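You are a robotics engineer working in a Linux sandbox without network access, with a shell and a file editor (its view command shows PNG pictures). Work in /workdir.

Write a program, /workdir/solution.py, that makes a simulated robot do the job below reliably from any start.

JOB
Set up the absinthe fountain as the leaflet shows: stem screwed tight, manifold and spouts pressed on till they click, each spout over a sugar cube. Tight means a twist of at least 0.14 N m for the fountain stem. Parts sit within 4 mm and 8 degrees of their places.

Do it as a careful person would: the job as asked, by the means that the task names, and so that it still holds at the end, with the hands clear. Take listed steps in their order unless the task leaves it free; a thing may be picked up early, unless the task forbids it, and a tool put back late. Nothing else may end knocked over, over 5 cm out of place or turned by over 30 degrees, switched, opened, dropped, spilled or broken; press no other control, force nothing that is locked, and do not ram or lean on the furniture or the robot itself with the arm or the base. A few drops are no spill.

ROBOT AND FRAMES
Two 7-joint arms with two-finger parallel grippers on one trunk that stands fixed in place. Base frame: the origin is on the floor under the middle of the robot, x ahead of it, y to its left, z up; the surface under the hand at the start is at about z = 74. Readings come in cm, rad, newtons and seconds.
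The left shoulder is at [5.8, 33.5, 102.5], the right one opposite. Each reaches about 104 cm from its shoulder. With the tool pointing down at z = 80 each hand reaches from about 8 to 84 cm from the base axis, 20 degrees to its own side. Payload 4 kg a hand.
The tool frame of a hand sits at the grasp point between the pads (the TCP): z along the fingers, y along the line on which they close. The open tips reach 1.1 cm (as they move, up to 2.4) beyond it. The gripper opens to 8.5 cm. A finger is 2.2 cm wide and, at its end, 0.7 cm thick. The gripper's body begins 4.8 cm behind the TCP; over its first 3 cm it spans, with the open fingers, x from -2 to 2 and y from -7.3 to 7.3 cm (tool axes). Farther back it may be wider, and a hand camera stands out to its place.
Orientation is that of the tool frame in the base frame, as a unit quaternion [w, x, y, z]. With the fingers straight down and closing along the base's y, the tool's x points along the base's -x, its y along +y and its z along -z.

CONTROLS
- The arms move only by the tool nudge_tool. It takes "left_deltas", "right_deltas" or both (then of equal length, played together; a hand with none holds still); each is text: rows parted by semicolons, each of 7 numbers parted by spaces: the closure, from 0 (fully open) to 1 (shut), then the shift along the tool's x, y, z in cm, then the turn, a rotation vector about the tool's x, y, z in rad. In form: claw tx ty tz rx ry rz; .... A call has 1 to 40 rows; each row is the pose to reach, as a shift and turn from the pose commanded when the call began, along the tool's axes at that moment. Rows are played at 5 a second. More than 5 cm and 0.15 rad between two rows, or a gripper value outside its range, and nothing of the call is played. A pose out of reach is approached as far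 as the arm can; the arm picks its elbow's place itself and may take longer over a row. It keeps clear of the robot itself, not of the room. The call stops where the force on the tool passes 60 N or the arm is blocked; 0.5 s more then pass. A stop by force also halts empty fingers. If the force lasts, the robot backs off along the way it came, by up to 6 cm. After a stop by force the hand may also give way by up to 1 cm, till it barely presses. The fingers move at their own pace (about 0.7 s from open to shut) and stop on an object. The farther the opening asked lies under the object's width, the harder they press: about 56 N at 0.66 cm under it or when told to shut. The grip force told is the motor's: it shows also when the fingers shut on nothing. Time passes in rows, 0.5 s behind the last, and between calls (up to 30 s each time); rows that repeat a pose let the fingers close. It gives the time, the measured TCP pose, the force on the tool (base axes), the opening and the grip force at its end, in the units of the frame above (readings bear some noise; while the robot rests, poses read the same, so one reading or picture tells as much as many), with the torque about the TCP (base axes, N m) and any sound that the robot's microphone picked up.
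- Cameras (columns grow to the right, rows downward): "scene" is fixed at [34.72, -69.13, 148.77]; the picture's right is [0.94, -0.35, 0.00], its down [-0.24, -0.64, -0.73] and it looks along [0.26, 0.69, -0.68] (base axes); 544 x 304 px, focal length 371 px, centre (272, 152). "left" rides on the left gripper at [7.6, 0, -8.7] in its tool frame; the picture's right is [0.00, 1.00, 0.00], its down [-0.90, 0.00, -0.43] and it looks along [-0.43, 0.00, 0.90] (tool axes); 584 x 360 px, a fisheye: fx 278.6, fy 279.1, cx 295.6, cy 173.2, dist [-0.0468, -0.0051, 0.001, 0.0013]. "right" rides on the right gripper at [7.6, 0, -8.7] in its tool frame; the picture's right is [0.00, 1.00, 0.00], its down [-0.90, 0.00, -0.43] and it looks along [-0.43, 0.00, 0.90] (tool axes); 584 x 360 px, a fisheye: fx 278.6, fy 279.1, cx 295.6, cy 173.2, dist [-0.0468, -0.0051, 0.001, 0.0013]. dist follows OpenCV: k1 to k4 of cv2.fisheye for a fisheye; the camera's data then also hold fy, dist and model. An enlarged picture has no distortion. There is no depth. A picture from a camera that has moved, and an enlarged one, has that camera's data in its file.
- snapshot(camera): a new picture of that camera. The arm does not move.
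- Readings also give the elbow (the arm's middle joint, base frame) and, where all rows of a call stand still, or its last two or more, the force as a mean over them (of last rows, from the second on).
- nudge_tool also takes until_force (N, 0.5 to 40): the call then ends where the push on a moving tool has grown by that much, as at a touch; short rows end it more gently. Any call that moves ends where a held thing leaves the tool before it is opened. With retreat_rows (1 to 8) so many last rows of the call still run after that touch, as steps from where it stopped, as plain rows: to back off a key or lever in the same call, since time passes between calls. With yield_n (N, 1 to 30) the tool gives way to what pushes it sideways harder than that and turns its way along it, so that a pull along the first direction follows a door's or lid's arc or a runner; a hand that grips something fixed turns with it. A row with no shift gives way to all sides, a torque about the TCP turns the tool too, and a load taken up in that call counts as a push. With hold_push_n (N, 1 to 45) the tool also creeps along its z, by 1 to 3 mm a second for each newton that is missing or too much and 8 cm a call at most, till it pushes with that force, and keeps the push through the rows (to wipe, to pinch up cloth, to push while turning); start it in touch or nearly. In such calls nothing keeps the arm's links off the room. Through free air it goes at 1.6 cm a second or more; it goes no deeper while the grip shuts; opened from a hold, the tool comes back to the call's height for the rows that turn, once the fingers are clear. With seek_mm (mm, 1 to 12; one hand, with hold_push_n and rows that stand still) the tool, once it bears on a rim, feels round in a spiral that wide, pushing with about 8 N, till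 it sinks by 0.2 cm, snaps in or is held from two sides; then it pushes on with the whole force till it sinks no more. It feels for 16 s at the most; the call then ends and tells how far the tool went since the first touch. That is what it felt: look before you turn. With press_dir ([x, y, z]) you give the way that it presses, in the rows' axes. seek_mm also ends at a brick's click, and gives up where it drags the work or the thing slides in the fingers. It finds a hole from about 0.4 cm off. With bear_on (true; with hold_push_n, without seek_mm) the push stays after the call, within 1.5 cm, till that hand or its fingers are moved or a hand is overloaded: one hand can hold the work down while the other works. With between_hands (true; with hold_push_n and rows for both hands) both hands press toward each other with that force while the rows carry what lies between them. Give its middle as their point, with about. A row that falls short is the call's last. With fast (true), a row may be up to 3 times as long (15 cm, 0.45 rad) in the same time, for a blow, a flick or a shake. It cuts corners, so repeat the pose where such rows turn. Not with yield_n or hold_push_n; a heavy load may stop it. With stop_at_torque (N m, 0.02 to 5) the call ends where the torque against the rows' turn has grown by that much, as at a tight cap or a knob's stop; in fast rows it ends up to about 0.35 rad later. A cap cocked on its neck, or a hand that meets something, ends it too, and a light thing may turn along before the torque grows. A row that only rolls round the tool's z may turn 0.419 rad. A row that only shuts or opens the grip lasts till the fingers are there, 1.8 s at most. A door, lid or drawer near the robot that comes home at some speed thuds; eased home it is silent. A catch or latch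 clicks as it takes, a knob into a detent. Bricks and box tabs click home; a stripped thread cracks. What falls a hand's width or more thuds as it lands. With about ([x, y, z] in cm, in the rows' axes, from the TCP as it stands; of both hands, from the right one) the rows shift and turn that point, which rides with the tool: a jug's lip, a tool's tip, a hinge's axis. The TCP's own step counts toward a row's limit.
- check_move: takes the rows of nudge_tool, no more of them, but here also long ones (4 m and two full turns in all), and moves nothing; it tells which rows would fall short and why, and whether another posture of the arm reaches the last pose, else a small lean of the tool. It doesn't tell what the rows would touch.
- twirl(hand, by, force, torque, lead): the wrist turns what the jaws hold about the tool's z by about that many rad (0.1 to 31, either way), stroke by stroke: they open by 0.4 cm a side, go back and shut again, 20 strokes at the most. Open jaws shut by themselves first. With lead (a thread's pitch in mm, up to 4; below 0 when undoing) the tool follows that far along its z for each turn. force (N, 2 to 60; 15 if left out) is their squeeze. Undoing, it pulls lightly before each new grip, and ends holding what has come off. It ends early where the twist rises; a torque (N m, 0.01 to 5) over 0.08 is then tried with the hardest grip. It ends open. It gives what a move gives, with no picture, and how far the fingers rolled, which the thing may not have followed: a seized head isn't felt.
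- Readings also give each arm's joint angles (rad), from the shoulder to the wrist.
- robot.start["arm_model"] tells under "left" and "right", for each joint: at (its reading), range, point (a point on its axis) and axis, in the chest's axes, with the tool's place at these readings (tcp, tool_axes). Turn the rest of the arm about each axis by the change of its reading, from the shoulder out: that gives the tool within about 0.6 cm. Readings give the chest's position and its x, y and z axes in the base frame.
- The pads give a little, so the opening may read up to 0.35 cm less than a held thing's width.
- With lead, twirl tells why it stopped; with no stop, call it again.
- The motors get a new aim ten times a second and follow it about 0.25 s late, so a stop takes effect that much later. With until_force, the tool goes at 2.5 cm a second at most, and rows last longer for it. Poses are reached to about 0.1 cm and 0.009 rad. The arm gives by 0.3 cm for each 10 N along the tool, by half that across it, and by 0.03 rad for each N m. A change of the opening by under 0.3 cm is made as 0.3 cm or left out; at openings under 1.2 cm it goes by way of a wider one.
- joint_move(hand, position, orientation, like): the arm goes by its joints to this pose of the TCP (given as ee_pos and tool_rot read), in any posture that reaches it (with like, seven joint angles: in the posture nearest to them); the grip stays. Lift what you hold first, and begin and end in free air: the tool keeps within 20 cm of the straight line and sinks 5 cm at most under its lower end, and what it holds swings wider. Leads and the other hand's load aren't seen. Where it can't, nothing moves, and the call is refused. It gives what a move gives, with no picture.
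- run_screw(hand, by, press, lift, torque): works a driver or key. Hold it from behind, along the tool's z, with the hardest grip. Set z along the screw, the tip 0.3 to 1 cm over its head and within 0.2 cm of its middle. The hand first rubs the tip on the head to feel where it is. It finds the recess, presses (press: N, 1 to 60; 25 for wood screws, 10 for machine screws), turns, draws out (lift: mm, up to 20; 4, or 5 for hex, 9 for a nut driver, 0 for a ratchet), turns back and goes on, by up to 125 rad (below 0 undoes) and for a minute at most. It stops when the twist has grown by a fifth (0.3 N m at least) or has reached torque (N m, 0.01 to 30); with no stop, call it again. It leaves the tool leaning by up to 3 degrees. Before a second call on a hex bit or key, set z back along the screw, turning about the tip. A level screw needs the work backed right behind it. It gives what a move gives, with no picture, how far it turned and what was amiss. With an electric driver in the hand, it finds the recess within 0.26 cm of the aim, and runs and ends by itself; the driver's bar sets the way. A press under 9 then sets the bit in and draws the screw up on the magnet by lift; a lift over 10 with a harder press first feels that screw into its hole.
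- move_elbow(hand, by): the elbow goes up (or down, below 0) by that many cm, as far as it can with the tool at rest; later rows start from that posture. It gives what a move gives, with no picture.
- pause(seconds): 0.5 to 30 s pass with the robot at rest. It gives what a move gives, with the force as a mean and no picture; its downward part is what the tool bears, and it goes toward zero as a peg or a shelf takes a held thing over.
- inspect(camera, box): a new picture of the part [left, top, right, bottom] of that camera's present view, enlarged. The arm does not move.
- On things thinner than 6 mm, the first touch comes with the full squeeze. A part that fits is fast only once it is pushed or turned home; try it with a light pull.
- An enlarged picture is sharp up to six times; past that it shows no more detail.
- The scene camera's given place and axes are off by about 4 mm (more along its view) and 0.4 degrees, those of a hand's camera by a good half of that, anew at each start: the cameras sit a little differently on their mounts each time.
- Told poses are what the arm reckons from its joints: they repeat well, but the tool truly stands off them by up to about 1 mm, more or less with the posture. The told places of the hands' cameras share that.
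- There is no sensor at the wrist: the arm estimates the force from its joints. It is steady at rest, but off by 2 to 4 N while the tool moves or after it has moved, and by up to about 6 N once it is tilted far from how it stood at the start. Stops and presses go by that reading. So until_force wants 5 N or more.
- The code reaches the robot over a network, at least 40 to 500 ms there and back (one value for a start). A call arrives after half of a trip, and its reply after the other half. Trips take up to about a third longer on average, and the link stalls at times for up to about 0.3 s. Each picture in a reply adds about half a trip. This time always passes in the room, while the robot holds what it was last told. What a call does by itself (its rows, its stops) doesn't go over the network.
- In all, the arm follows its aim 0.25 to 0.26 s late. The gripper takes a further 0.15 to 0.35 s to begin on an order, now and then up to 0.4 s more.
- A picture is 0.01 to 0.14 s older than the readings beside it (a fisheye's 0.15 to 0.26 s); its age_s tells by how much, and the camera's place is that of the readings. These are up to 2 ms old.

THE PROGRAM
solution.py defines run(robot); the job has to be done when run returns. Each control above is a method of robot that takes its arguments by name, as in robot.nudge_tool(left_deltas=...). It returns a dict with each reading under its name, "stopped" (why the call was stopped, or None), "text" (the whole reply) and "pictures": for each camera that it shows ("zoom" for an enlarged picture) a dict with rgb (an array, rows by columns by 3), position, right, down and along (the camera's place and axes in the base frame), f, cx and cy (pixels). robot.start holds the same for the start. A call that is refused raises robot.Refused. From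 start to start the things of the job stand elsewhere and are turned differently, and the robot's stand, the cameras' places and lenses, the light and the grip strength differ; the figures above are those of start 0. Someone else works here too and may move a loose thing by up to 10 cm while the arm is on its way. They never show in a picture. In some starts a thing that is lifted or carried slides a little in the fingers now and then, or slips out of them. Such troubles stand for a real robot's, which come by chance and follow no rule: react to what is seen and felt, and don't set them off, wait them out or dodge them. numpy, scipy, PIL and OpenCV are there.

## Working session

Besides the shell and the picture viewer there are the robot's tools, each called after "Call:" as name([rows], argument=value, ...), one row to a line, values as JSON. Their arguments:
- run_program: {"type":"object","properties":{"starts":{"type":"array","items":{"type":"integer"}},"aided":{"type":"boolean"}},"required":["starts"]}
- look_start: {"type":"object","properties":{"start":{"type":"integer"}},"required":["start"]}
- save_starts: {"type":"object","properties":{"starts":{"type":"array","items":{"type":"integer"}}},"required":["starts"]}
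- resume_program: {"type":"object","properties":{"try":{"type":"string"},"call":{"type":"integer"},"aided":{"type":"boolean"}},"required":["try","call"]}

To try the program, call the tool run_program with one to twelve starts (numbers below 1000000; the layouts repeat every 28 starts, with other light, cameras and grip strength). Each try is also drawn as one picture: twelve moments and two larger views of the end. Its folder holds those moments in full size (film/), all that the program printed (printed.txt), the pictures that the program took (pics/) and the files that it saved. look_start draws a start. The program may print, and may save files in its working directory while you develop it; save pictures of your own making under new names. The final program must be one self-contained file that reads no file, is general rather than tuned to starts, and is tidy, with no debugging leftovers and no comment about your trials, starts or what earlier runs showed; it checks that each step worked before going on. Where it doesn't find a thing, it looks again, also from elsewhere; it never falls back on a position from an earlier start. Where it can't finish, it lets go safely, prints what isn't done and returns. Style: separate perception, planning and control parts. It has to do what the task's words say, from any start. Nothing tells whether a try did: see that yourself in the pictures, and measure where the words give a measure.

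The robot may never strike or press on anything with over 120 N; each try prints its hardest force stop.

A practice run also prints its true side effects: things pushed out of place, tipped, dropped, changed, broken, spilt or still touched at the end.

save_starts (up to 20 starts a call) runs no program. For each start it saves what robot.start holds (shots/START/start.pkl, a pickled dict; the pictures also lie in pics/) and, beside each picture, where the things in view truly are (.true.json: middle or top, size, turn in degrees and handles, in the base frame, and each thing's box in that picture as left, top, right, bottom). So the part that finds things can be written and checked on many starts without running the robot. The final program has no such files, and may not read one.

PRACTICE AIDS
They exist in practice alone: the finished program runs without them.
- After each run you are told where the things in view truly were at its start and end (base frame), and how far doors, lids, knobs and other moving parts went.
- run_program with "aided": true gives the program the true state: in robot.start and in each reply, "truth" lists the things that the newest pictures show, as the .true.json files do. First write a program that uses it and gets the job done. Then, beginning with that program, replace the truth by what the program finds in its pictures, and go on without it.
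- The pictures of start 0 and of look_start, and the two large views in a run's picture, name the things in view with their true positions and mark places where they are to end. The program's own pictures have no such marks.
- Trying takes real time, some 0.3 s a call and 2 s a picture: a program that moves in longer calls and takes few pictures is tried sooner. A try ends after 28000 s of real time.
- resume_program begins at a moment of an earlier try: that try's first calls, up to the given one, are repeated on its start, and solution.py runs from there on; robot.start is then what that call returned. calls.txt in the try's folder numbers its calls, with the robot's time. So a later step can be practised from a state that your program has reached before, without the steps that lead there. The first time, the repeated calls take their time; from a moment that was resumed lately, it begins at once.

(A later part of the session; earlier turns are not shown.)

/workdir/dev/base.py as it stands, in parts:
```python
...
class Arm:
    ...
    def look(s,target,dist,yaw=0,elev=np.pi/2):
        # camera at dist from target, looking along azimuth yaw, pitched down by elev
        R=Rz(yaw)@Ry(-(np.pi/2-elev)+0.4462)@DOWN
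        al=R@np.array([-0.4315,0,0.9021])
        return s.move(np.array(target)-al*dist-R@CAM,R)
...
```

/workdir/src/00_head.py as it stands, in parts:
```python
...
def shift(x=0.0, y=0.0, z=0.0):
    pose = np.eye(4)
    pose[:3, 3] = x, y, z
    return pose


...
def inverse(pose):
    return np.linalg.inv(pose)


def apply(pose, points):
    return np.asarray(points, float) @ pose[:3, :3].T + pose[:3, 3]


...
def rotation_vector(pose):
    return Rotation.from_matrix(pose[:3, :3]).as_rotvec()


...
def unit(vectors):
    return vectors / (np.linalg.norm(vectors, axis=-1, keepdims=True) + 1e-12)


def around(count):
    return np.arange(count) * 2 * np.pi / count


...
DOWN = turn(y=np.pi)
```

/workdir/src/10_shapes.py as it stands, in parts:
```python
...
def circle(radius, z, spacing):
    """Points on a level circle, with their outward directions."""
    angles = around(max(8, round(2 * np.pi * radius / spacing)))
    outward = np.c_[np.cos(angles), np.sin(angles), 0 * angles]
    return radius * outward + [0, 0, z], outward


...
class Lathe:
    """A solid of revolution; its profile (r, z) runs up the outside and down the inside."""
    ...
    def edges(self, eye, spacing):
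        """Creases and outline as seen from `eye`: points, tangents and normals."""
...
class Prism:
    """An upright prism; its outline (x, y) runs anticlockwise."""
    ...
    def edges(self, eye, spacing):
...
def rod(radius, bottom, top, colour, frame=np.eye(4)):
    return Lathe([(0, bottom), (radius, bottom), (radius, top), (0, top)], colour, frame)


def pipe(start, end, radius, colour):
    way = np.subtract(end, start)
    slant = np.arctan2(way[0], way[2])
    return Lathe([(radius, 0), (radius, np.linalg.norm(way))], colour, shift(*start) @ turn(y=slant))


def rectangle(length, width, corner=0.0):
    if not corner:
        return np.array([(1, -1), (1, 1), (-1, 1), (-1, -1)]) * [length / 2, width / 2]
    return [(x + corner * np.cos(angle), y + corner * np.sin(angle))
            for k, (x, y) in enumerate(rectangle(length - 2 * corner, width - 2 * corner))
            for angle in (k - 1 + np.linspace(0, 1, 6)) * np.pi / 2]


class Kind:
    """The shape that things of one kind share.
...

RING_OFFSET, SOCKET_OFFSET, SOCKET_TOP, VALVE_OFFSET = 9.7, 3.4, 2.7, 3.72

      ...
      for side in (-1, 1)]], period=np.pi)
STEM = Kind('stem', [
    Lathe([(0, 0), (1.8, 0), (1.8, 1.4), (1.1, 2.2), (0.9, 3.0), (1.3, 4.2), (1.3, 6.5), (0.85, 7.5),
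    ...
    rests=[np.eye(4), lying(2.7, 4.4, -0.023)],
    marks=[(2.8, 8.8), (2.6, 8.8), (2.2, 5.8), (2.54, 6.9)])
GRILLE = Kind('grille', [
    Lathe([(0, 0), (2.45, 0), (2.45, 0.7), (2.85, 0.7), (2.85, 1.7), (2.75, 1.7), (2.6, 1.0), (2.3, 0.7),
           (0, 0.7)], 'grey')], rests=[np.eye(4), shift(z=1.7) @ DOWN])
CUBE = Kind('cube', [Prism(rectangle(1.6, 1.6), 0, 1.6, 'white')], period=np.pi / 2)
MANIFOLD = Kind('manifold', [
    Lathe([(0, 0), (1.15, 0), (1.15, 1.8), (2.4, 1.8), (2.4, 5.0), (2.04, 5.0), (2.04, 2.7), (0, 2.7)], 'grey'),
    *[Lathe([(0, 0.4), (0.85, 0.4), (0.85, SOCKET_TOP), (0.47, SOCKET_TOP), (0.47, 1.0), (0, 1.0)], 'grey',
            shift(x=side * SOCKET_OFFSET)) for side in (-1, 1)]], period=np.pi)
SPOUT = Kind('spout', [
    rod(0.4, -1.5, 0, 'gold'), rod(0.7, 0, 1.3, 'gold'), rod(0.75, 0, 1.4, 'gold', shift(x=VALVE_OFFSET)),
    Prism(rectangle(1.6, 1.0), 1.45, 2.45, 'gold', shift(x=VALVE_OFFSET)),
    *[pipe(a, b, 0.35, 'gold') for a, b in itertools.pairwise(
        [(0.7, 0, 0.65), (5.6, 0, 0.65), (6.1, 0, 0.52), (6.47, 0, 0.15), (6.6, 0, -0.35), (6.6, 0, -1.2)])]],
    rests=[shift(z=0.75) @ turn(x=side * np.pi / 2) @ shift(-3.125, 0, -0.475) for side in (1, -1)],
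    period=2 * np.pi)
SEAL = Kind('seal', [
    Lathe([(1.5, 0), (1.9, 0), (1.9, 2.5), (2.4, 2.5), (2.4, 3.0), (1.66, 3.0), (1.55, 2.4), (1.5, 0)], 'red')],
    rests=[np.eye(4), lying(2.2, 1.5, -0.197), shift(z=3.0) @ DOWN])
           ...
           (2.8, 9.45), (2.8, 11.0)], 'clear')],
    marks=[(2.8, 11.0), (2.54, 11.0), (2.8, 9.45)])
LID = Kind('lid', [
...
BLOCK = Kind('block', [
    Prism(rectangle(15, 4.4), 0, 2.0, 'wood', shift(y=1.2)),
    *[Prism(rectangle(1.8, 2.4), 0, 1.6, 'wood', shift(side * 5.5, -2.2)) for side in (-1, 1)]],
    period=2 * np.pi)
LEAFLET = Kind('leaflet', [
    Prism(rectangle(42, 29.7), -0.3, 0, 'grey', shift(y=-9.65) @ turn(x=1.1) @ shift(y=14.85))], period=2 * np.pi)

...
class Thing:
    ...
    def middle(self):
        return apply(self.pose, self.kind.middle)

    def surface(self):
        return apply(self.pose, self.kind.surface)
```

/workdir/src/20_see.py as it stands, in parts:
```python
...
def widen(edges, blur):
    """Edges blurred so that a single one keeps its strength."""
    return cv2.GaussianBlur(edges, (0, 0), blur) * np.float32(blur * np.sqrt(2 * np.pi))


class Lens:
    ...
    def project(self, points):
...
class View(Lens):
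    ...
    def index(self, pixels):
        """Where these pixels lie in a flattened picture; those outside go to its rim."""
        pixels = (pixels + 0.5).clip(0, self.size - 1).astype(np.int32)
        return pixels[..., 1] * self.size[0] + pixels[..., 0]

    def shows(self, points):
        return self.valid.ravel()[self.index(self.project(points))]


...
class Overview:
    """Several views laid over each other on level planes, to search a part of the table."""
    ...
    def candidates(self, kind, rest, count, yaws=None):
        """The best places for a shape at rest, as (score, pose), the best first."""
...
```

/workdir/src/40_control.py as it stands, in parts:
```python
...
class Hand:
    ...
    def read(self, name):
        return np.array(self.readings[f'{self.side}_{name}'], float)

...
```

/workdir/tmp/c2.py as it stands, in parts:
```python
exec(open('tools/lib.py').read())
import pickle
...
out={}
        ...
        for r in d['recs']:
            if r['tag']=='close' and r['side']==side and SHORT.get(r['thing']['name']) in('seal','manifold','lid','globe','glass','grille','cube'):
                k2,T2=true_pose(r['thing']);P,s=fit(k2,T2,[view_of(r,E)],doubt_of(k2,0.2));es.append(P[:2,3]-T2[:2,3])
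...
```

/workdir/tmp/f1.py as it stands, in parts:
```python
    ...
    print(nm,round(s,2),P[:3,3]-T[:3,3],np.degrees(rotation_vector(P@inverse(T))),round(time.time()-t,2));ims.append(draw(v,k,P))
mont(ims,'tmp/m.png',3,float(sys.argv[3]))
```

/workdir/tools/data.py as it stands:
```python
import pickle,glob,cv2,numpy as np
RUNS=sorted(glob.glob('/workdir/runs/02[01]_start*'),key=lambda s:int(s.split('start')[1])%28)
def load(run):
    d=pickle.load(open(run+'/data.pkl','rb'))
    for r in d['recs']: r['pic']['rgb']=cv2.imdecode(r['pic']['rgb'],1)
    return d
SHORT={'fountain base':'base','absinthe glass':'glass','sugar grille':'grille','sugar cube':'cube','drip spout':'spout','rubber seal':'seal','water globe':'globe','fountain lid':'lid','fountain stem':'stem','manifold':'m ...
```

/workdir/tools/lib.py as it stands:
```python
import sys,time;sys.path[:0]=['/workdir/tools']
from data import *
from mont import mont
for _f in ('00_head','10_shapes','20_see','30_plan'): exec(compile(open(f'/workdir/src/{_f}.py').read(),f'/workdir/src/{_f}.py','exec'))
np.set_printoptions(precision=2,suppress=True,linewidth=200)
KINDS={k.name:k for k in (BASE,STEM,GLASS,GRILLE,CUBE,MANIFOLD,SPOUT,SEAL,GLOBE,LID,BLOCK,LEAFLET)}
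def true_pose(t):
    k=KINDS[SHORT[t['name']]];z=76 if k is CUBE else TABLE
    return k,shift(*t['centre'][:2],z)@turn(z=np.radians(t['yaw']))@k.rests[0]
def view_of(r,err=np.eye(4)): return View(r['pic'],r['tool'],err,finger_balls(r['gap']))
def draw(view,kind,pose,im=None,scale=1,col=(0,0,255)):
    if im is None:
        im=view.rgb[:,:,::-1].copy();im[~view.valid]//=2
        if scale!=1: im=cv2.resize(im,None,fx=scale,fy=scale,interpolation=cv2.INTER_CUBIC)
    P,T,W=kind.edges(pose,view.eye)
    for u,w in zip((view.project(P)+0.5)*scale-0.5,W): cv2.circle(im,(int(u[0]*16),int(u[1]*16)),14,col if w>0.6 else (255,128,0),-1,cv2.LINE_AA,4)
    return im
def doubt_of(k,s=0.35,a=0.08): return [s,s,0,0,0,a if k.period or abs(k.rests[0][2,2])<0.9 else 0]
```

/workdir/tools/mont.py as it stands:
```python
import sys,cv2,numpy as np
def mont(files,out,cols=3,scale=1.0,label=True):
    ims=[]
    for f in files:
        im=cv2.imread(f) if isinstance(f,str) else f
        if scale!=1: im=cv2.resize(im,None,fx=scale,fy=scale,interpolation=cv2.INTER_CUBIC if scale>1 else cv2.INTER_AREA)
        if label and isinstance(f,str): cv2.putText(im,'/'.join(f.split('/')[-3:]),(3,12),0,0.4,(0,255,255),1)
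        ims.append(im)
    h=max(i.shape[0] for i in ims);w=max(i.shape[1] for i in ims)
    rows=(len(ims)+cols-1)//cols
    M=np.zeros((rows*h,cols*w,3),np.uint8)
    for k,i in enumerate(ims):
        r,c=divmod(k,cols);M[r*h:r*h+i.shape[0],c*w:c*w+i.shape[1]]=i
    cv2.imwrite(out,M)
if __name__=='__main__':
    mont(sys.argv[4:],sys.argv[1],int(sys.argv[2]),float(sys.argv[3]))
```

```bash
cd /workdir
cat > tmp/fits.py <<'E'
exec(open('tools/lib.py').read())
import pickle
M=pickle.load(open('tmp/mounts.pkl','rb'));out=[]
for run in RUNS:
    d=load(run)
    for i,r in enumerate(d['recs']):
        if r['tag']=='close' and r['thing']['name'] in SHORT:
            k,T=true_pose(r['thing']);v=view_of(r,M[run,r['side']]);P,s=fit(k,T,[v],doubt_of(k,0.2,0.04))
            r2=dict(r);r2['pic']=dict(r['pic']);r2['pic']['rgb']=cv2.imencode('.png',r['pic']['rgb'])[1];del r2['truth']
            out.append(dict(run=run,r=r2,E=M[run,r['side']],kind=k.name,T=T,P=P,s=s))
pickle.dump(out,open('tmp/fits.pkl','wb'))
for n in KINDS:
    s=np.array([o['s'] for o in out if o['kind']==n])
    if len(s): print(n,len(s),np.percentile(s,[0,5,25,50,100]))
E
time python3 tmp/fits.py
cat >> tools/lib.py <<'E'
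def fits(name):
    for o in pickle.load(open('/workdir/tmp/fits.pkl','rb')):
        if o['kind']==name:
            o['r']['pic']['rgb']=cv2.imdecode(o['r']['pic']['rgb'],1);o['v']=view_of(o['r'],o['E']);yield o
E
cat > tmp/rz.py <<'E'
exec(open('tools/lib.py').read())
ims=[]
for nm,off,R,Z in(('grille',0,3.2,2.2),('manifold',0,3.2,5.5),('manifold',3.4,1.5,3.5),('lid',0,3.2,4.5),('seal',0,3.2,3.5),('base',9.7,3.5,2.5),('base',0,3.5,3.5),('glass',0,3.2,9.3),('globe',0,5,11.5)):
    r,z=np.meshgrid(np.arange(0.2,R,0.02),np.arange(0,Z,0.04));acc=0;n=0
    for o in fits(nm):
        if o['s']<0.35: continue
        v=o['v'];E=widen(v.edges,1.2).reshape(-1,2);n+=1
        for a in around(40):
            f=lambda a:v.project(apply(o['P'],np.dstack([off+r*np.cos(a),r*np.sin(a),z])))
            p=f(a);t=unit(f(a+0.01)-p);e=E[v.index(p)];acc=acc+(e[...,0]*(t[...,0]**2-t[...,1]**2)+e[...,1]*2*t.prod(-1)).clip(0,1)/40
    acc/=n;pk=np.argwhere((acc==ndimage.maximum_filter(acc,(9,7)))&(acc>0.2));pk=sorted(pk,key=lambda c:-acc[tuple(c)])[:12]
    print(nm,off,n,' '.join(f'({r[tuple(c)]:.2f},{z[tuple(c)]:.2f}):{acc[tuple(c)]:.2f}' for c in pk),flush=True)
E
time python3 tmp/rz.py
```

```text
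base 28 [0.55 0.57 0.71 0.74 0.81]
stem 28 [0.47 0.52 0.56 0.58 0.67]
glass 56 [0.   0.52 0.59 0.64 0.73]
grille 56 [0.59 0.64 0.68 0.72 0.82]
cube 56 [0.64 0.65 0.7  0.73 0.87]
manifold 28 [0.64 0.65 0.69 0.7  0.78]
spout 56 [0.44 0.47 0.49 0.51 0.62]
seal 28 [0.51 0.6  0.79 0.8  0.84]
globe 28 [0.54 0.56 0.6  0.62 0.68]
lid 28 [0.8  0.8  0.83 0.84 0.9 ]
block 28 [0.65 0.69 0.72 0.74 0.78]
grille 0 56 (2.86,1.68):0.77 (2.74,1.72):0.57 (2.26,0.88):0.42 (2.98,1.28):0.36 (2.48,0.28):0.33 (2.84,0.68):0.33 (2.70,1.04):0.31 (2.68,0.00):0.27 (1.90,1.60):0.24 (0.44,0.76):0.23 (1.96,0.76):0.23 (1.36,0.76):0.22
manifold 0 28 (2.38,5.00):0.76 (2.06,5.00):0.71 (2.16,5.44):0.49 (2.28,4.56):0.48 (1.86,3.16):0.29 (2.34,2.04):0.29 (2.40,2.32):0.27 (2.00,2.84):0.26 (2.64,3.88):0.24 (1.66,3.60):0.23 (2.76,4.28):0.21 (1.58,2.20):0.20
manifold 3.4 28 (0.82,2.60):0.58 (0.48,2.64):0.52 (0.56,3.12):0.26 (0.86,0.80):0.22
lid 0 28 (2.90,1.12):0.85 (0.90,3.72):0.66 (0.90,2.80):0.39 (1.06,3.32):0.28 (0.20,0.76):0.24 (0.56,1.80):0.20
seal 0 28 (1.64,3.00):0.92 (2.40,3.00):0.84 (1.56,2.72):0.65 (1.62,0.16):0.48 (2.02,0.16):0.37 (2.02,1.64):0.37 (2.26,1.12):0.35 (2.14,2.00):0.30 (2.22,1.84):0.29 (2.38,1.56):0.25 (1.10,1.36):0.24
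base 9.7 28 (2.70,1.88):0.78 (3.06,1.88):0.78 (2.36,1.84):0.35 (0.90,1.84):0.21 (0.68,2.28):0.20
base 0 28 (2.88,1.52):0.61 (0.44,2.56):0.60 (2.76,0.24):0.37 (2.78,0.44):0.37 (2.32,3.20):0.31 (1.88,1.80):0.30 (1.90,1.60):0.30 (1.90,2.80):0.27
glass 0 54 (1.28,4.12):0.82 (2.82,8.76):0.81 (2.60,8.76):0.80 (2.20,5.84):0.71 (1.16,3.44):0.69 (2.56,6.88):0.68 (2.76,8.36):0.65 (2.66,9.04):0.60 (2.64,7.96):0.39 (2.30,7.44):0.38 (2.62,7.56):0.37 (2.80,7.16):0.33
globe 0 28 (2.82,11.00):0.83 (2.56,10.96):0.79 (2.50,9.64):0.75 (4.64,6.60):0.71 (4.72,4.96):0.61 (2.72,9.16):0.61 (4.74,5.28):0.61 (4.56,5.84):0.59 (2.82,10.60):0.58 (4.40,5.52):0.55 (2.64,11.32):0.54 (2.62,10.40):0.53
real	1m0.056s
user	1m33.535s
sys	0m0.485s

real	0m45.004s
user	0m44.428s
sys	0m0.663s
```

```bash
cd /workdir; cat > tmp/avg.py <<'E'
exec(open('tools/lib.py').read())
def avg(nm,z,X,Y,px,draw_=True):
    k=KINDS[nm];x,y=np.meshgrid(np.arange(-X,X,1/px),np.arange(Y,-Y,-1/px));acc=0;w=0
    for o in fits(nm):
        v=o['v'];F=o['P']@inverse(k.rests[0]);p=v.project(apply(F,np.dstack([x,y,0*x+z]))).astype(np.float32)
        m=cv2.remap(v.valid.astype(np.uint8),p,None,0)[...,None];acc=acc+cv2.remap(v.rgb,p,None,1).astype(float)*m;w=w+m.astype(float)
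    im=(acc/np.maximum(w,1))[...,::-1];im=(im*230/np.percentile(im,99.5)).clip(0,255).astype(np.uint8).copy()
    for i in range(-int(X),int(X)+1):
        for j in range(-int(Y),int(Y)+1): cv2.circle(im,(int((i+X)*px),int((Y-j)*px)),1,(255,255,255),-1)
    P,T,W=k.edges(k.rests[0],np.array([0,0.01,500]))
    if draw_:
      for p in P[np.abs(P[:,2]-z)<0.9]: cv2.circle(im,(int((p[0]+X)*px),int((Y-p[1])*px)),1,(0,0,255),-1)
    return im
a=avg('base',1.2,15,6,36);b=avg('spout',0.75,4.5,2.8,90);c=avg('stem',1.58,7,2.3,60);d=avg('block',2.0,8,4,50)
H=sum(i.shape[0] for i in(a,b,c));M=np.zeros((H,1650,3),np.uint8);y=0
for i in(a,b,c): M[y:y+i.shape[0],:i.shape[1]]=i;y+=i.shape[0]
M[440:440+d.shape[0],840:840+d.shape[1]]=d
cv2.imwrite('tmp/m.png',M)
E
python3 tmp/avg.py
```

```text
(no output)
```

View /workdir/tmp/m.png

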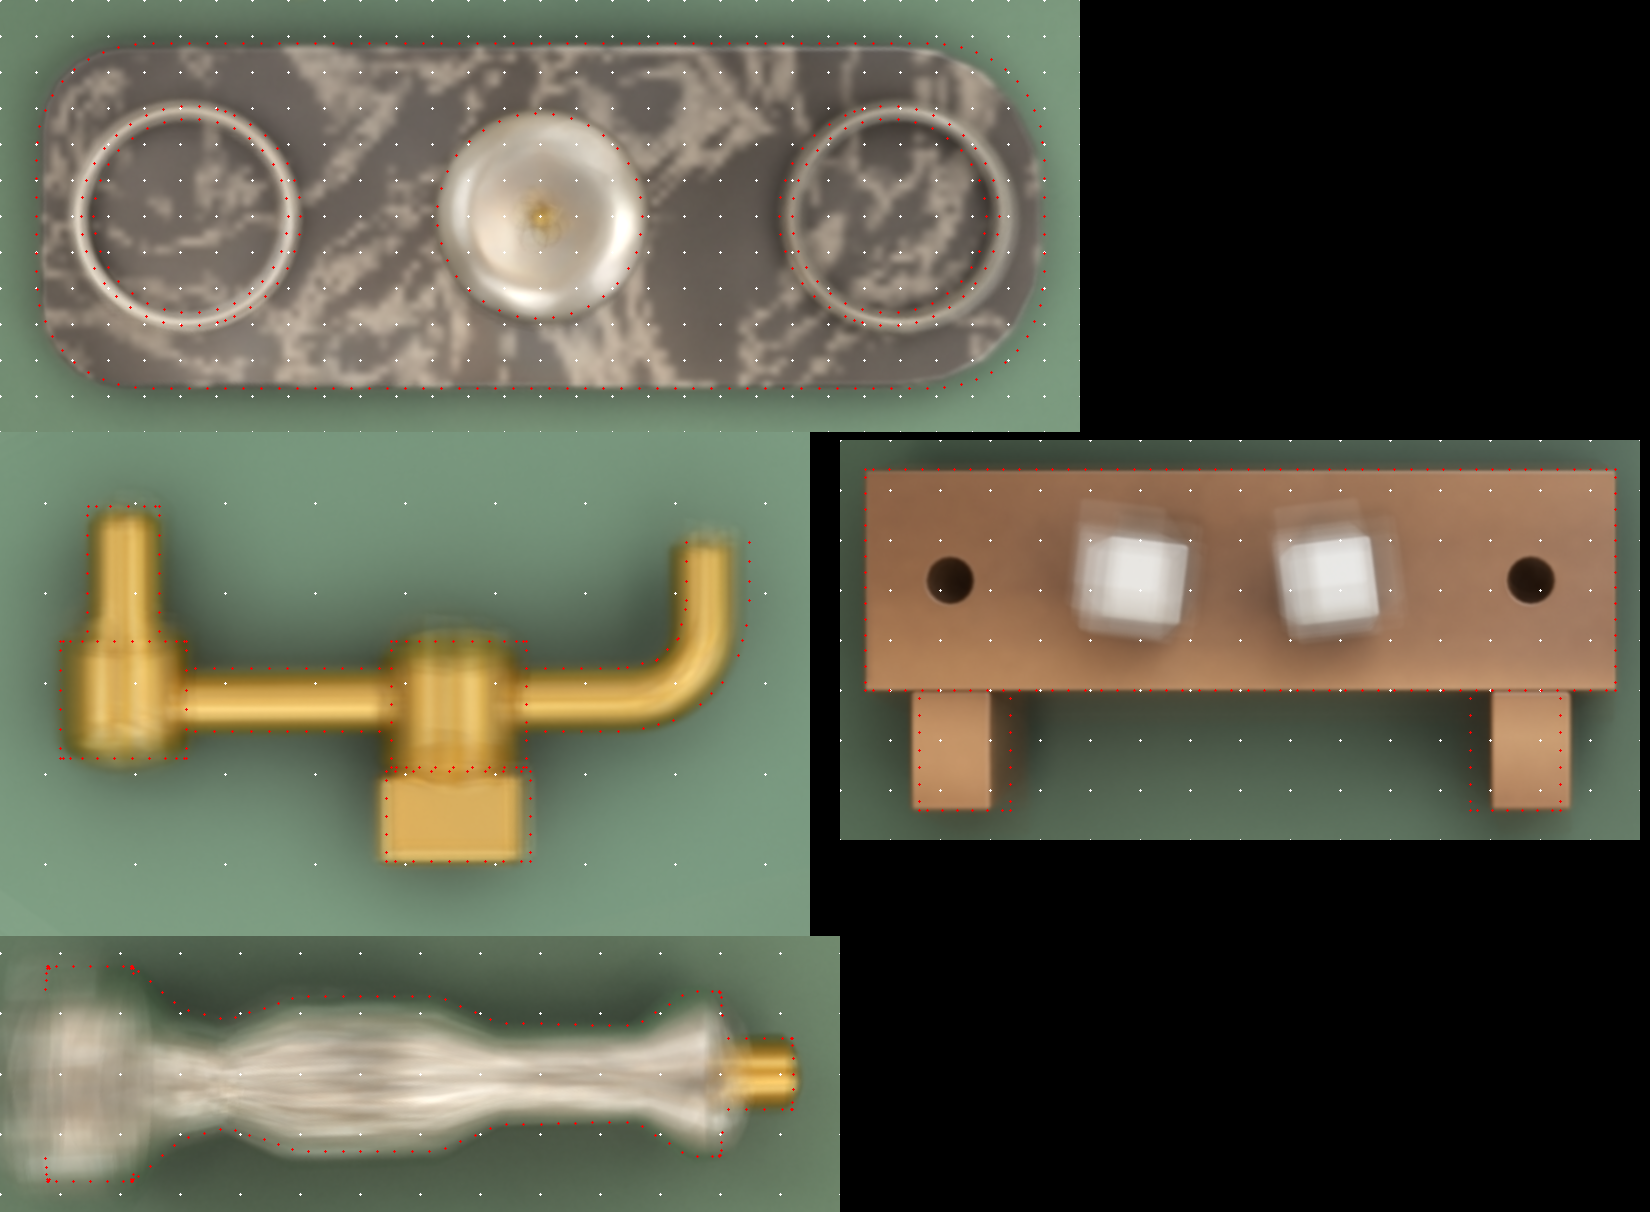

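```bash
cd /workdir; python3 - <<'E'
s=open('src/10_shapes.py').read()
a=s.index('RING_OFFSET, SOCKET_OFFSET');b=s.index("STEM = Kind")
s=s[:a]+'''RING_OFFSET, SOCKET_OFFSET, SOCKET_TOP, VALVE_OFFSET = 9.83, 3.4, 2.62, 3.62

BASE = Kind('base', [
    Prism(rectangle(27.7, 9.4, 3.5), 0, 1.2, 'grey'),
    Lathe([(2.88, 1.2), (2.88, 1.5), (1.9, 1.8), (0, 1.8)], 'grey'),
    rod(0.44, 1.8, 2.6, 'gold'),
    *[Lathe([(3.06, 1.2), (3.06, 1.88), (2.7, 1.88), (2.7, 1.2)], 'grey', shift(x=side * RING_OFFSET))
      for side in (-1, 1)]], period=np.pi)
'''+s[b:]
s=s.replace("marks=[(2.8, 8.8), (2.6, 8.8), (2.2, 5.8), (2.54, 6.9)])","marks=[(2.81, 8.8), (2.6, 8.8), (2.76, 8.38), (2.2, 5.84), (2.56, 6.9), (1.28, 4.12)])")
s=s.replace("""    Lathe([(0, 0), (2.45, 0), (2.45, 0.7), (2.85, 0.7), (2.85, 1.7), (2.75, 1.7), (2.6, 1.0), (2.3, 0.7),
           (0, 0.7)], 'grey')], rests=[np.eye(4), shift(z=1.7) @ DOWN])""","""    Lathe([(0, 0), (2.45, 0), (2.45, 0.7), (2.86, 0.7), (2.86, 1.7), (2.74, 1.7), (2.7, 1.04), (2.26, 0.86),
           (0, 0.76)], 'grey')], rests=[np.eye(4), shift(z=1.7) @ DOWN], marks=[(2.26, 0.88)])""")
s=s.replace("(1.15, 1.8), (2.4, 1.8), (2.4, 5.0), (2.04, 5.0), (2.04, 2.7), (0, 2.7)]","(1.15, 2.1), (2.39, 2.1), (2.39, 5.0), (2.05, 5.0), (2.0, 2.7), (0, 2.7)]")
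s=s.replace("(0.85, 0.4), (0.85, SOCKET_TOP), (0.47, SOCKET_TOP), (0.47, 1.0)","(0.83, 0.4), (0.83, SOCKET_TOP), (0.48, SOCKET_TOP), (0.48, 1.0)")
a=s.index("SPOUT = Kind");b=s.index("    rests=[shift(z=0.75)")
s=s[:a]+'''SPOUT = Kind('spout', [
    rod(0.4, -1.45, 0, 'gold'), rod(0.7, 0, 1.35, 'gold'), rod(0.75, -0.08, 1.45, 'gold', shift(x=VALVE_OFFSET)),
    Prism(rectangle(1.6, 1.0), 1.5, 2.45, 'gold', shift(x=VALVE_OFFSET)),
    *[pipe(a, b, 0.35, 'gold') for a, b in itertools.pairwise(
        [(0.7, 0, 0.65), (5.55, 0, 0.65), (6.0, 0, 0.53), (6.33, 0, 0.2), (6.44, 0, -0.25), (6.44, 0, -1.1)])]],
'''+s[b:]
s=s.replace("(2.4, 3.0), (1.66, 3.0), (1.55, 2.4), (1.5, 0)]","(2.4, 3.0), (1.65, 3.0), (1.56, 2.72), (1.6, 0)]").replace("Lathe([(1.5, 0), (1.9, 0), (1.9, 2.5)","Lathe([(1.6, 0), (2.0, 0), (2.0, 2.5)")
s=s.replace("marks=[(2.8, 11.0), (2.54, 11.0), (2.8, 9.45)])","marks=[(2.82, 11.0), (2.56, 11.0), (2.5, 9.64)])")
s=s.replace("Prism(rectangle(1.8, 2.4), 0, 1.6, 'wood', shift(side * 5.5, -2.2))","Prism(rectangle(1.6, 2.4), 0, 1.6, 'wood', shift(side * 5.8, -2.2))")
open('src/10_shapes.py','w').write(s)
E
cat > tmp/ro.py <<'E'
exec(open('tools/lib.py').read())
RING=Kind('ring',[Lathe([(3.06, 1.2), (3.06, 1.88), (2.7, 1.88), (2.7, 1.2)], 'grey')])
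SOCK=Kind('s',[Lathe([(0, 0.4), (0.83, 0.4), (0.83, SOCKET_TOP), (0.48, SOCKET_TOP), (0.48, 1.0), (0, 1.0)], 'grey')])
for nm,k,off in(('base',RING,9.83),('manifold',SOCK,3.4)):
    o2=[]
    for o in fits(nm):
        e=[]
        for sd in(-1,1):
            P,s=fit(k,o['P']@shift(sd*off),[o['v']],[.1,.1,0,0,0,0]);e+=[*apply(inverse(o['P']),P[:3,3])[:2],s]
        o2.append(e)
    o2=np.array(o2);print(nm,np.median(o2,0),o2.std(0))
E
python3 tmp/ro.py; python3 tmp/fits.py
cat > tmp/conf.py <<'E'
exec(open('tools/lib.py').read())
ks=('grille','lid','manifold','glass','globe','seal')
for nm in ks:
    O=list(fits(nm))[::3];print(nm,end=': ')
    for k2 in ks:
        k=KINDS[k2];s=[fit(k,shift(*o['P'][:2,3],74),[o['v']],doubt_of(k,0.5))[1] for o in O];print(k2,f'{min(s):.2f}-{max(s):.2f}',end='  ')
    print(flush=True)
for nm in KINDS:
    O=list(fits(nm))
    if not O: continue
    k=KINDS[nm];e=np.array([[*apply(inverse(o['T']@inverse(k.rests[0])),(o['P']@inverse(k.rests[0]))[:3,3])[:2],np.degrees(rotation_vector(o['P']@inverse(o['T']))[2])] for o in O if o['r']['side']=='left'] or [[0,0,0]]);print(nm,e.mean(0),e.std(0),np.abs(e).max(0))
E
python3 tmp/conf.py
```

```text
base [-9.69  0.    0.94  9.72 -0.    0.91] [0.03 0.07 0.07 0.07 0.03 0.05]
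manifold [-3.4   0.    0.7   3.39  0.    0.73] [0.02 0.03 0.11 0.02 0.02 0.1 ]
base 28 [0.59 0.63 0.74 0.76 0.84]
stem 28 [0.47 0.52 0.56 0.58 0.67]
glass 56 [0.   0.57 0.63 0.68 0.75]
grille 56 [0.55 0.6  0.65 0.69 0.8 ]
cube 56 [0.64 0.65 0.7  0.73 0.87]
manifold 28 [0.67 0.69 0.73 0.74 0.79]
spout 56 [0.47 0.5  0.52 0.54 0.64]
seal 28 [0.57 0.66 0.86 0.87 0.91]
globe 28 [0.64 0.65 0.71 0.74 0.79]
lid 28 [0.8  0.8  0.83 0.84 0.9 ]
block 28 [0.71 0.76 0.78 0.8  0.88]
grille: grille 0.60-0.80  lid 0.47-0.67  manifold 0.28-0.37  glass 0.05-0.15  globe 0.03-0.11  seal 0.09-0.20  
lid: grille 0.43-0.48  lid 0.81-0.89  manifold 0.35-0.40  glass 0.04-0.09  globe 0.02-0.08  seal 0.02-0.14  
manifold: grille 0.55-0.64  lid 0.63-0.75  manifold 0.50-0.79  glass 0.11-0.15  globe 0.03-0.10  seal 0.18-0.25  
glass: grille 0.00-0.43  lid 0.00-0.43  manifold 0.00-0.33  glass 0.00-0.73  globe 0.01-0.32  seal 0.00-0.28  
globe: grille 0.17-0.29  lid 0.18-0.30  manifold 0.16-0.26  glass 0.26-0.38  globe 0.65-0.78  seal 0.05-0.19  
seal: grille 0.11-0.19  lid 0.07-0.20  manifold 0.06-0.15  glass 0.06-0.10  globe 0.05-0.09  seal 0.58-0.91  
base [-0.02  0.03 -0.01] [0.08 0.08 0.28] [0.19 0.18 0.55]
stem [-0.03  0.05 -0.13] [0.07 0.11 0.69] [0.14 0.28 1.6 ]
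glass [-0.01 -0.    0.  ] [0.07 0.06 0.  ] [0.17 0.14 0.  ]
grille [ 0.   -0.03 -0.  ] [0.05 0.05 0.  ] [0.15 0.11 0.  ]
cube [0. 0. 0.] [0. 0. 0.] [0 0 0]
manifold [ 0.    0.01 -0.07] [0.03 0.08 0.27] [0.04 0.13 0.56]
spout [ 0.04  0.02 -0.24] [0.09 0.06 0.64] [0.16 0.13 1.88]
seal [0. 0. 0.] [0. 0. 0.] [0 0 0]
globe [0. 0. 0.] [0. 0. 0.] [0 0 0]
lid [0.02 0.08 0.  ] [0.01 0.   0.  ] [0.03 0.08 0.  ]
block [0. 0. 0.] [0. 0. 0.] [0 0 0]
```

```bash
cd /workdir; sed -i 's/= 9.83, 3.4, 2.62/= 9.7, 3.4, 2.62/' src/10_shapes.py; cat > tmp/s2.py <<'E'
exec(open('tools/lib.py').read())
def overlap(a,b):
    return cKDTree(a.surface()[:,:2]).query(b.middle[:2])[0]<0.6 or cKDTree(b.surface()[:,:2]).query(a.middle[:2])[0]<0.6
for idx in map(int,sys.argv[1].split(',')):
    d=load(RUNS[idx]);t=time.time()
    views=[view_of(r) for r in d['recs'] if r['tag']=='survey']
    O=Overview(views,(28,-52),(100,70));print(RUNS[idx][-7:],end=' ');acc=[]
    for name in 'leaflet base block seal spout cube stem globe glass manifold lid grille'.split():
        k=KINDS[name];T=[true_pose(x)[1] for x in d['things'] if SHORT.get(x['name'])==name]
        rest=k.rests[0] if k is not CUBE else shift(z=2)
        yaws=np.radians(np.arange(-120,-60,3)) if k is LEAFLET else None
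        C=O.candidates(k,rest,60,yaws);good=[];bad=[]
        for s,P in C:
            th=Thing(k,P)
            e=min([np.linalg.norm(apply(P,k.middle)-apply(Q,k.middle)) for Q in T] or [99])
            if any(overlap(th,a) for a in acc if not(k is CUBE and a.kind is BLOCK)): continue
            if e<1.5 and len(good)<len(T): good.append(s);acc.append(th)
            else: bad.append(s)
            if len(good)==len(T) and bad: break
        print(f'{name[:4]} {min(good) if len(good)==len(T) else 0:.2f}/{max(bad or [0]):.2f}',end=' ')
    print(round(time.time()-t),flush=True)
E
export OMP_NUM_THREADS=1 OPENBLAS_NUM_THREADS=1; (python3 tmp/s2.py 0,1,2,3,4,5,6 > tmp/a.txt &  python3 tmp/s2.py 7,8,9,10,11,12,13 > tmp/b.txt; wait); cat tmp/a.txt tmp/b.txt
```

```text
_start0 leaf 0.22/0.18 base 0.55/0.28 bloc 0.57/0.19 seal 0.70/0.31 spou 0.38/0.23 cube 0.56/0.44 stem 0.51/0.31 glob 0.62/0.46 glas 0.46/0.29 mani 0.60/0.44 lid 0.64/0.62 gril 0.63/0.43 7
start29 leaf 0.31/0.15 base 0.63/0.27 bloc 0.54/0.20 seal 0.83/0.24 spou 0.44/0.21 cube 0.58/0.39 stem 0.44/0.31 glob 0.63/0.53 glas 0.49/0.17 mani 0.54/0.41 lid 0.61/0.57 gril 0.62/0.41 8
_start2 leaf 0.27/0.16 base 0.60/0.29 bloc 0.57/0.27 seal 0.85/0.23 spou 0.50/0.27 cube 0.57/0.47 stem 0.47/0.36 glob 0.58/0.45 glas 0.50/0.21 mani 0.59/0.47 lid 0.65/0.66 gril 0.70/0.48 7
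_start3 leaf 0.32/0.20 base 0.67/0.35 bloc 0.59/0.37 seal 0.80/0.24 spou 0.53/0.26 cube 0.57/0.54 stem 0.50/0.36 glob 0.66/0.50 glas 0.51/0.20 mani 0.56/0.46 lid 0.63/0.66 gril 0.66/0.49 7
start32 leaf 0.32/0.16 base 0.62/0.28 bloc 0.53/0.22 seal 0.87/0.24 spou 0.43/0.24 cube 0.48/0.42 stem 0.42/0.33 glob 0.69/0.38 glas 0.40/0.23 mani 0.56/0.42 lid 0.62/0.66 gril 0.65/0.41 8
_start5 leaf 0.27/0.16 base 0.57/0.29 bloc 0.58/0.20 seal 0.83/0.28 spou 0.45/0.25 cube 0.52/0.57 stem 0.47/0.37 glob 0.58/0.53 glas 0.50/0.27 mani 0.55/0.49 lid 0.64/0.65 gril 0.60/0.51 7
start34 leaf 0.26/0.16 base 0.61/0.31 bloc 0.46/0.28 seal 0.55/0.25 spou 0.42/0.25 cube 0.51/0.48 stem 0.42/0.34 glob 0.67/0.60 glas 0.53/0.23 mani 0.58/0.50 lid 0.60/0.64 gril 0.60/0.52 7
_start7 leaf 0.37/0.16 base 0.53/0.28 bloc 0.55/0.28 seal 0.79/0.24 spou 0.43/0.22 cube 0.50/0.48 stem 0.40/0.34 glob 0.60/0.34 glas 0.17/0.23 mani 0.50/0.48 lid 0.58/0.68 gril 0.65/0.50 7
start36 leaf 0.34/0.17 base 0.61/0.24 bloc 0.58/0.20 seal 0.82/0.24 spou 0.47/0.24 cube 0.54/0.48 stem 0.46/0.36 glob 0.52/0.45 glas 0.50/0.24 mani 0.59/0.43 lid 0.61/0.67 gril 0.68/0.45 7
_start9 leaf 0.29/0.18 base 0.63/0.24 bloc 0.52/0.20 seal 0.76/0.32 spou 0.40/0.22 cube 0.52/0.49 stem 0.44/0.34 glob 0.67/0.49 glas 0.00/0.32 mani 0.60/0.45 lid 0.58/0.60 gril 0.64/0.42 8
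start38 leaf 0.34/0.15 base 0.61/0.31 bloc 0.57/0.17 seal 0.83/0.23 spou 0.47/0.20 cube 0.53/0.49 stem 0.44/0.36 glob 0.67/0.45 glas 0.53/0.19 mani 0.44/0.47 lid 0.62/0.61 gril 0.62/0.47 8
start11 leaf 0.32/0.15 base 0.60/0.33 bloc 0.61/0.49 seal 0.77/0.32 spou 0.47/0.29 cube 0.54/0.40 stem 0.42/0.36 glob 0.54/0.48 glas 0.55/0.21 mani 0.47/0.37 lid 0.59/0.67 gril 0.65/0.31 8
start40 leaf 0.36/0.16 base 0.60/0.29 bloc 0.48/0.19 seal 0.77/0.28 spou 0.41/0.26 cube 0.52/0.36 stem 0.44/0.29 glob 0.58/0.34 glas 0.41/0.22 mani 0.53/0.41 lid 0.61/0.63 gril 0.62/0.41 7
start13 leaf 0.23/0.18 base 0.54/0.28 bloc 0.56/0.42 seal 0.82/0.28 spou 0.38/0.26 cube 0.53/0.50 stem 0.44/0.37 glob 0.60/0.58 glas 0.48/0.24 mani 0.54/0.46 lid 0.58/0.70 gril 0.72/0.50 7
```

```bash
cd /workdir; sed -i "s/-0.3, 0, 'grey', shift(y=-9.65)/-0.3, 0, 'white', shift(y=-9.65)/" src/10_shapes.py; cat > tmp/s3.py <<'E'
exec(open('tools/lib.py').read())
def overlap(a,b):
    return cKDTree(a.surface()[:,:2]).query(b.middle[:2])[0]<0.6 or cKDTree(b.surface()[:,:2]).query(a.middle[:2])[0]<0.6
def best_views(views,th,n=3):
    S=th.surface()[::7]
    return sorted(views,key=lambda v:-v.shows(S).mean()**2/np.linalg.norm(v.eye-th.middle))[:n]
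for idx in map(int,sys.argv[1].split(',')):
    d=load(RUNS[idx]);t=time.time()
    views=[view_of(r) for r in d['recs'] if r['tag']=='survey']
    O=Overview(views,(28,-52),(100,70));print(RUNS[idx][-7:],end=' ');acc=[]
    for name in 'leaflet base block seal spout globe glass stem lid manifold grille cube'.split():
        k=KINDS[name];T=[true_pose(x)[1] for x in d['things'] if SHORT.get(x['name'])==name]
        rest=k.rests[0] if k is not CUBE else shift(z=2)
        yaws=np.radians(np.arange(-120,-60,3)) if k is LEAFLET else None
        C=O.candidates(k,rest,60,yaws);good=[];bad=[]
        for s,P in C:
            th=Thing(k,P)
            e=min([np.linalg.norm(apply(P,k.middle)-apply(Q,k.middle)) for Q in T] or [99])
            if any(overlap(th,a) for a in acc if not(k is CUBE and a.kind is BLOCK)): continue
            vs=best_views(views,th);s=np.mean([fit(k,P,[v],doubt_of(k,0.2,0.05))[1] for v in vs])
            if e<1.5 and len(good)<len(T): good.append(s);acc.append(th)
            else: bad.append(s)
            if len(good)==len(T) and len(bad)>3 or len(bad)>8: break
        print(f'{name[:4]} {min(good) if len(good)==len(T) else 0:.2f}/{max(bad or [0]):.2f}',end=' ')
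    print(round(time.time()-t),flush=True)
E
export OMP_NUM_THREADS=1 OPENBLAS_NUM_THREADS=1; (python3 tmp/s3.py 0,1,2,3,4,5,6 > tmp/a.txt &  python3 tmp/s3.py 7,8,9,10,11,12,13 > tmp/b.txt; wait); cat tmp/a.txt tmp/b.txt
```

```text
_start0 leaf 0.68/0.28 base 0.62/0.31 bloc 0.72/0.25 seal 0.81/0.31 spou 0.50/0.21 glob 0.64/0.41 glas 0.46/0.25 stem 0.64/0.33 lid 0.73/0.75 mani 0.76/0.42 gril 0.62/0.47 cube 0.65/0.48 24
start29 leaf 0.67/0.22 base 0.69/0.30 bloc 0.69/0.20 seal 0.89/0.23 spou 0.49/0.18 glob 0.63/0.46 glas 0.56/0.24 stem 0.62/0.34 lid 0.68/0.71 mani 0.68/0.41 gril 0.63/0.42 cube 0.69/0.43 25
_start2 leaf 0.79/0.22 base 0.72/0.32 bloc 0.69/0.36 seal 0.92/0.36 spou 0.59/0.26 glob 0.61/0.37 glas 0.55/0.26 stem 0.62/0.43 lid 0.73/0.76 mani 0.74/0.43 gril 0.69/0.48 cube 0.68/0.50 24
_start3 leaf 0.67/0.30 base 0.79/0.39 bloc 0.73/0.33 seal 0.89/0.27 spou 0.59/0.18 glob 0.69/0.42 glas 0.61/0.22 stem 0.61/0.32 lid 0.73/0.73 mani 0.79/0.43 gril 0.54/0.46 cube 0.65/0.45 20
start32 leaf 0.63/0.18 base 0.72/0.26 bloc 0.67/0.26 seal 0.92/0.32 spou 0.50/0.21 glob 0.62/0.35 glas 0.54/0.22 stem 0.61/0.35 lid 0.68/0.72 mani 0.73/0.40 gril 0.66/0.42 cube 0.64/0.46 22
_start5 leaf 0.71/0.20 base 0.74/0.32 bloc 0.69/0.20 seal 0.92/0.34 spou 0.58/0.22 glob 0.61/0.40 glas 0.60/0.29 stem 0.59/0.27 lid 0.74/0.77 mani 0.75/0.28 gril 0.62/0.33 cube 0.70/0.35 21
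start34 leaf 0.68/0.20 base 0.70/0.38 bloc 0.56/0.29 seal 0.64/0.35 spou 0.50/0.18 glob 0.67/0.49 glas 0.61/0.24 stem 0.51/0.33 lid 0.66/0.65 mani 0.73/0.28 gril 0.57/0.43 cube 0.56/0.52 21
_start7 leaf 0.71/0.19 base 0.67/0.33 bloc 0.66/0.34 seal 0.89/0.26 spou 0.53/0.21 glob 0.57/0.28 glas 0.33/0.21 stem 0.54/0.43 lid 0.65/0.67 mani 0.69/0.41 gril 0.59/0.48 cube 0.58/0.51 23
start36 leaf 0.72/0.39 base 0.71/0.28 bloc 0.67/0.24 seal 0.90/0.24 spou 0.52/0.22 glob 0.57/0.47 glas 0.58/0.24 stem 0.56/0.30 lid 0.70/0.72 mani 0.74/0.28 gril 0.67/0.48 cube 0.64/0.41 23
_start9 leaf 0.62/0.20 base 0.73/0.30 bloc 0.65/0.23 seal 0.83/0.35 spou 0.45/0.19 glob 0.64/0.50 glas 0.00/0.32 stem 0.61/0.28 lid 0.69/0.69 mani 0.82/0.45 gril 0.64/0.48 cube 0.57/0.44 24
start38 leaf 0.71/0.18 base 0.76/0.34 bloc 0.70/0.20 seal 0.90/0.30 spou 0.53/0.15 glob 0.66/0.41 glas 0.61/0.19 stem 0.60/0.32 lid 0.71/0.65 mani 0.68/0.42 gril 0.61/0.47 cube 0.66/0.53 21
start11 leaf 0.54/0.19 base 0.72/0.33 bloc 0.71/0.56 seal 0.84/0.30 spou 0.55/0.22 glob 0.64/0.42 glas 0.62/0.16 stem 0.57/0.41 lid 0.68/0.74 mani 0.69/0.40 gril 0.70/0.42 cube 0.66/0.29 22
start40 leaf 0.67/0.25 base 0.69/0.38 bloc 0.58/0.22 seal 0.83/0.28 spou 0.52/0.26 glob 0.52/0.34 glas 0.48/0.17 stem 0.56/0.25 lid 0.67/0.73 mani 0.67/0.40 gril 0.62/0.43 cube 0.61/0.40 23
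start13 leaf 0.67/0.41 base 0.69/0.33 bloc 0.68/0.33 seal 0.88/0.26 spou 0.47/0.23 glob 0.66/0.42 glas 0.61/0.18 stem 0.59/0.28 lid 0.73/0.76 mani 0.70/0.27 gril 0.70/0.31 cube 0.65/0.38 21
```

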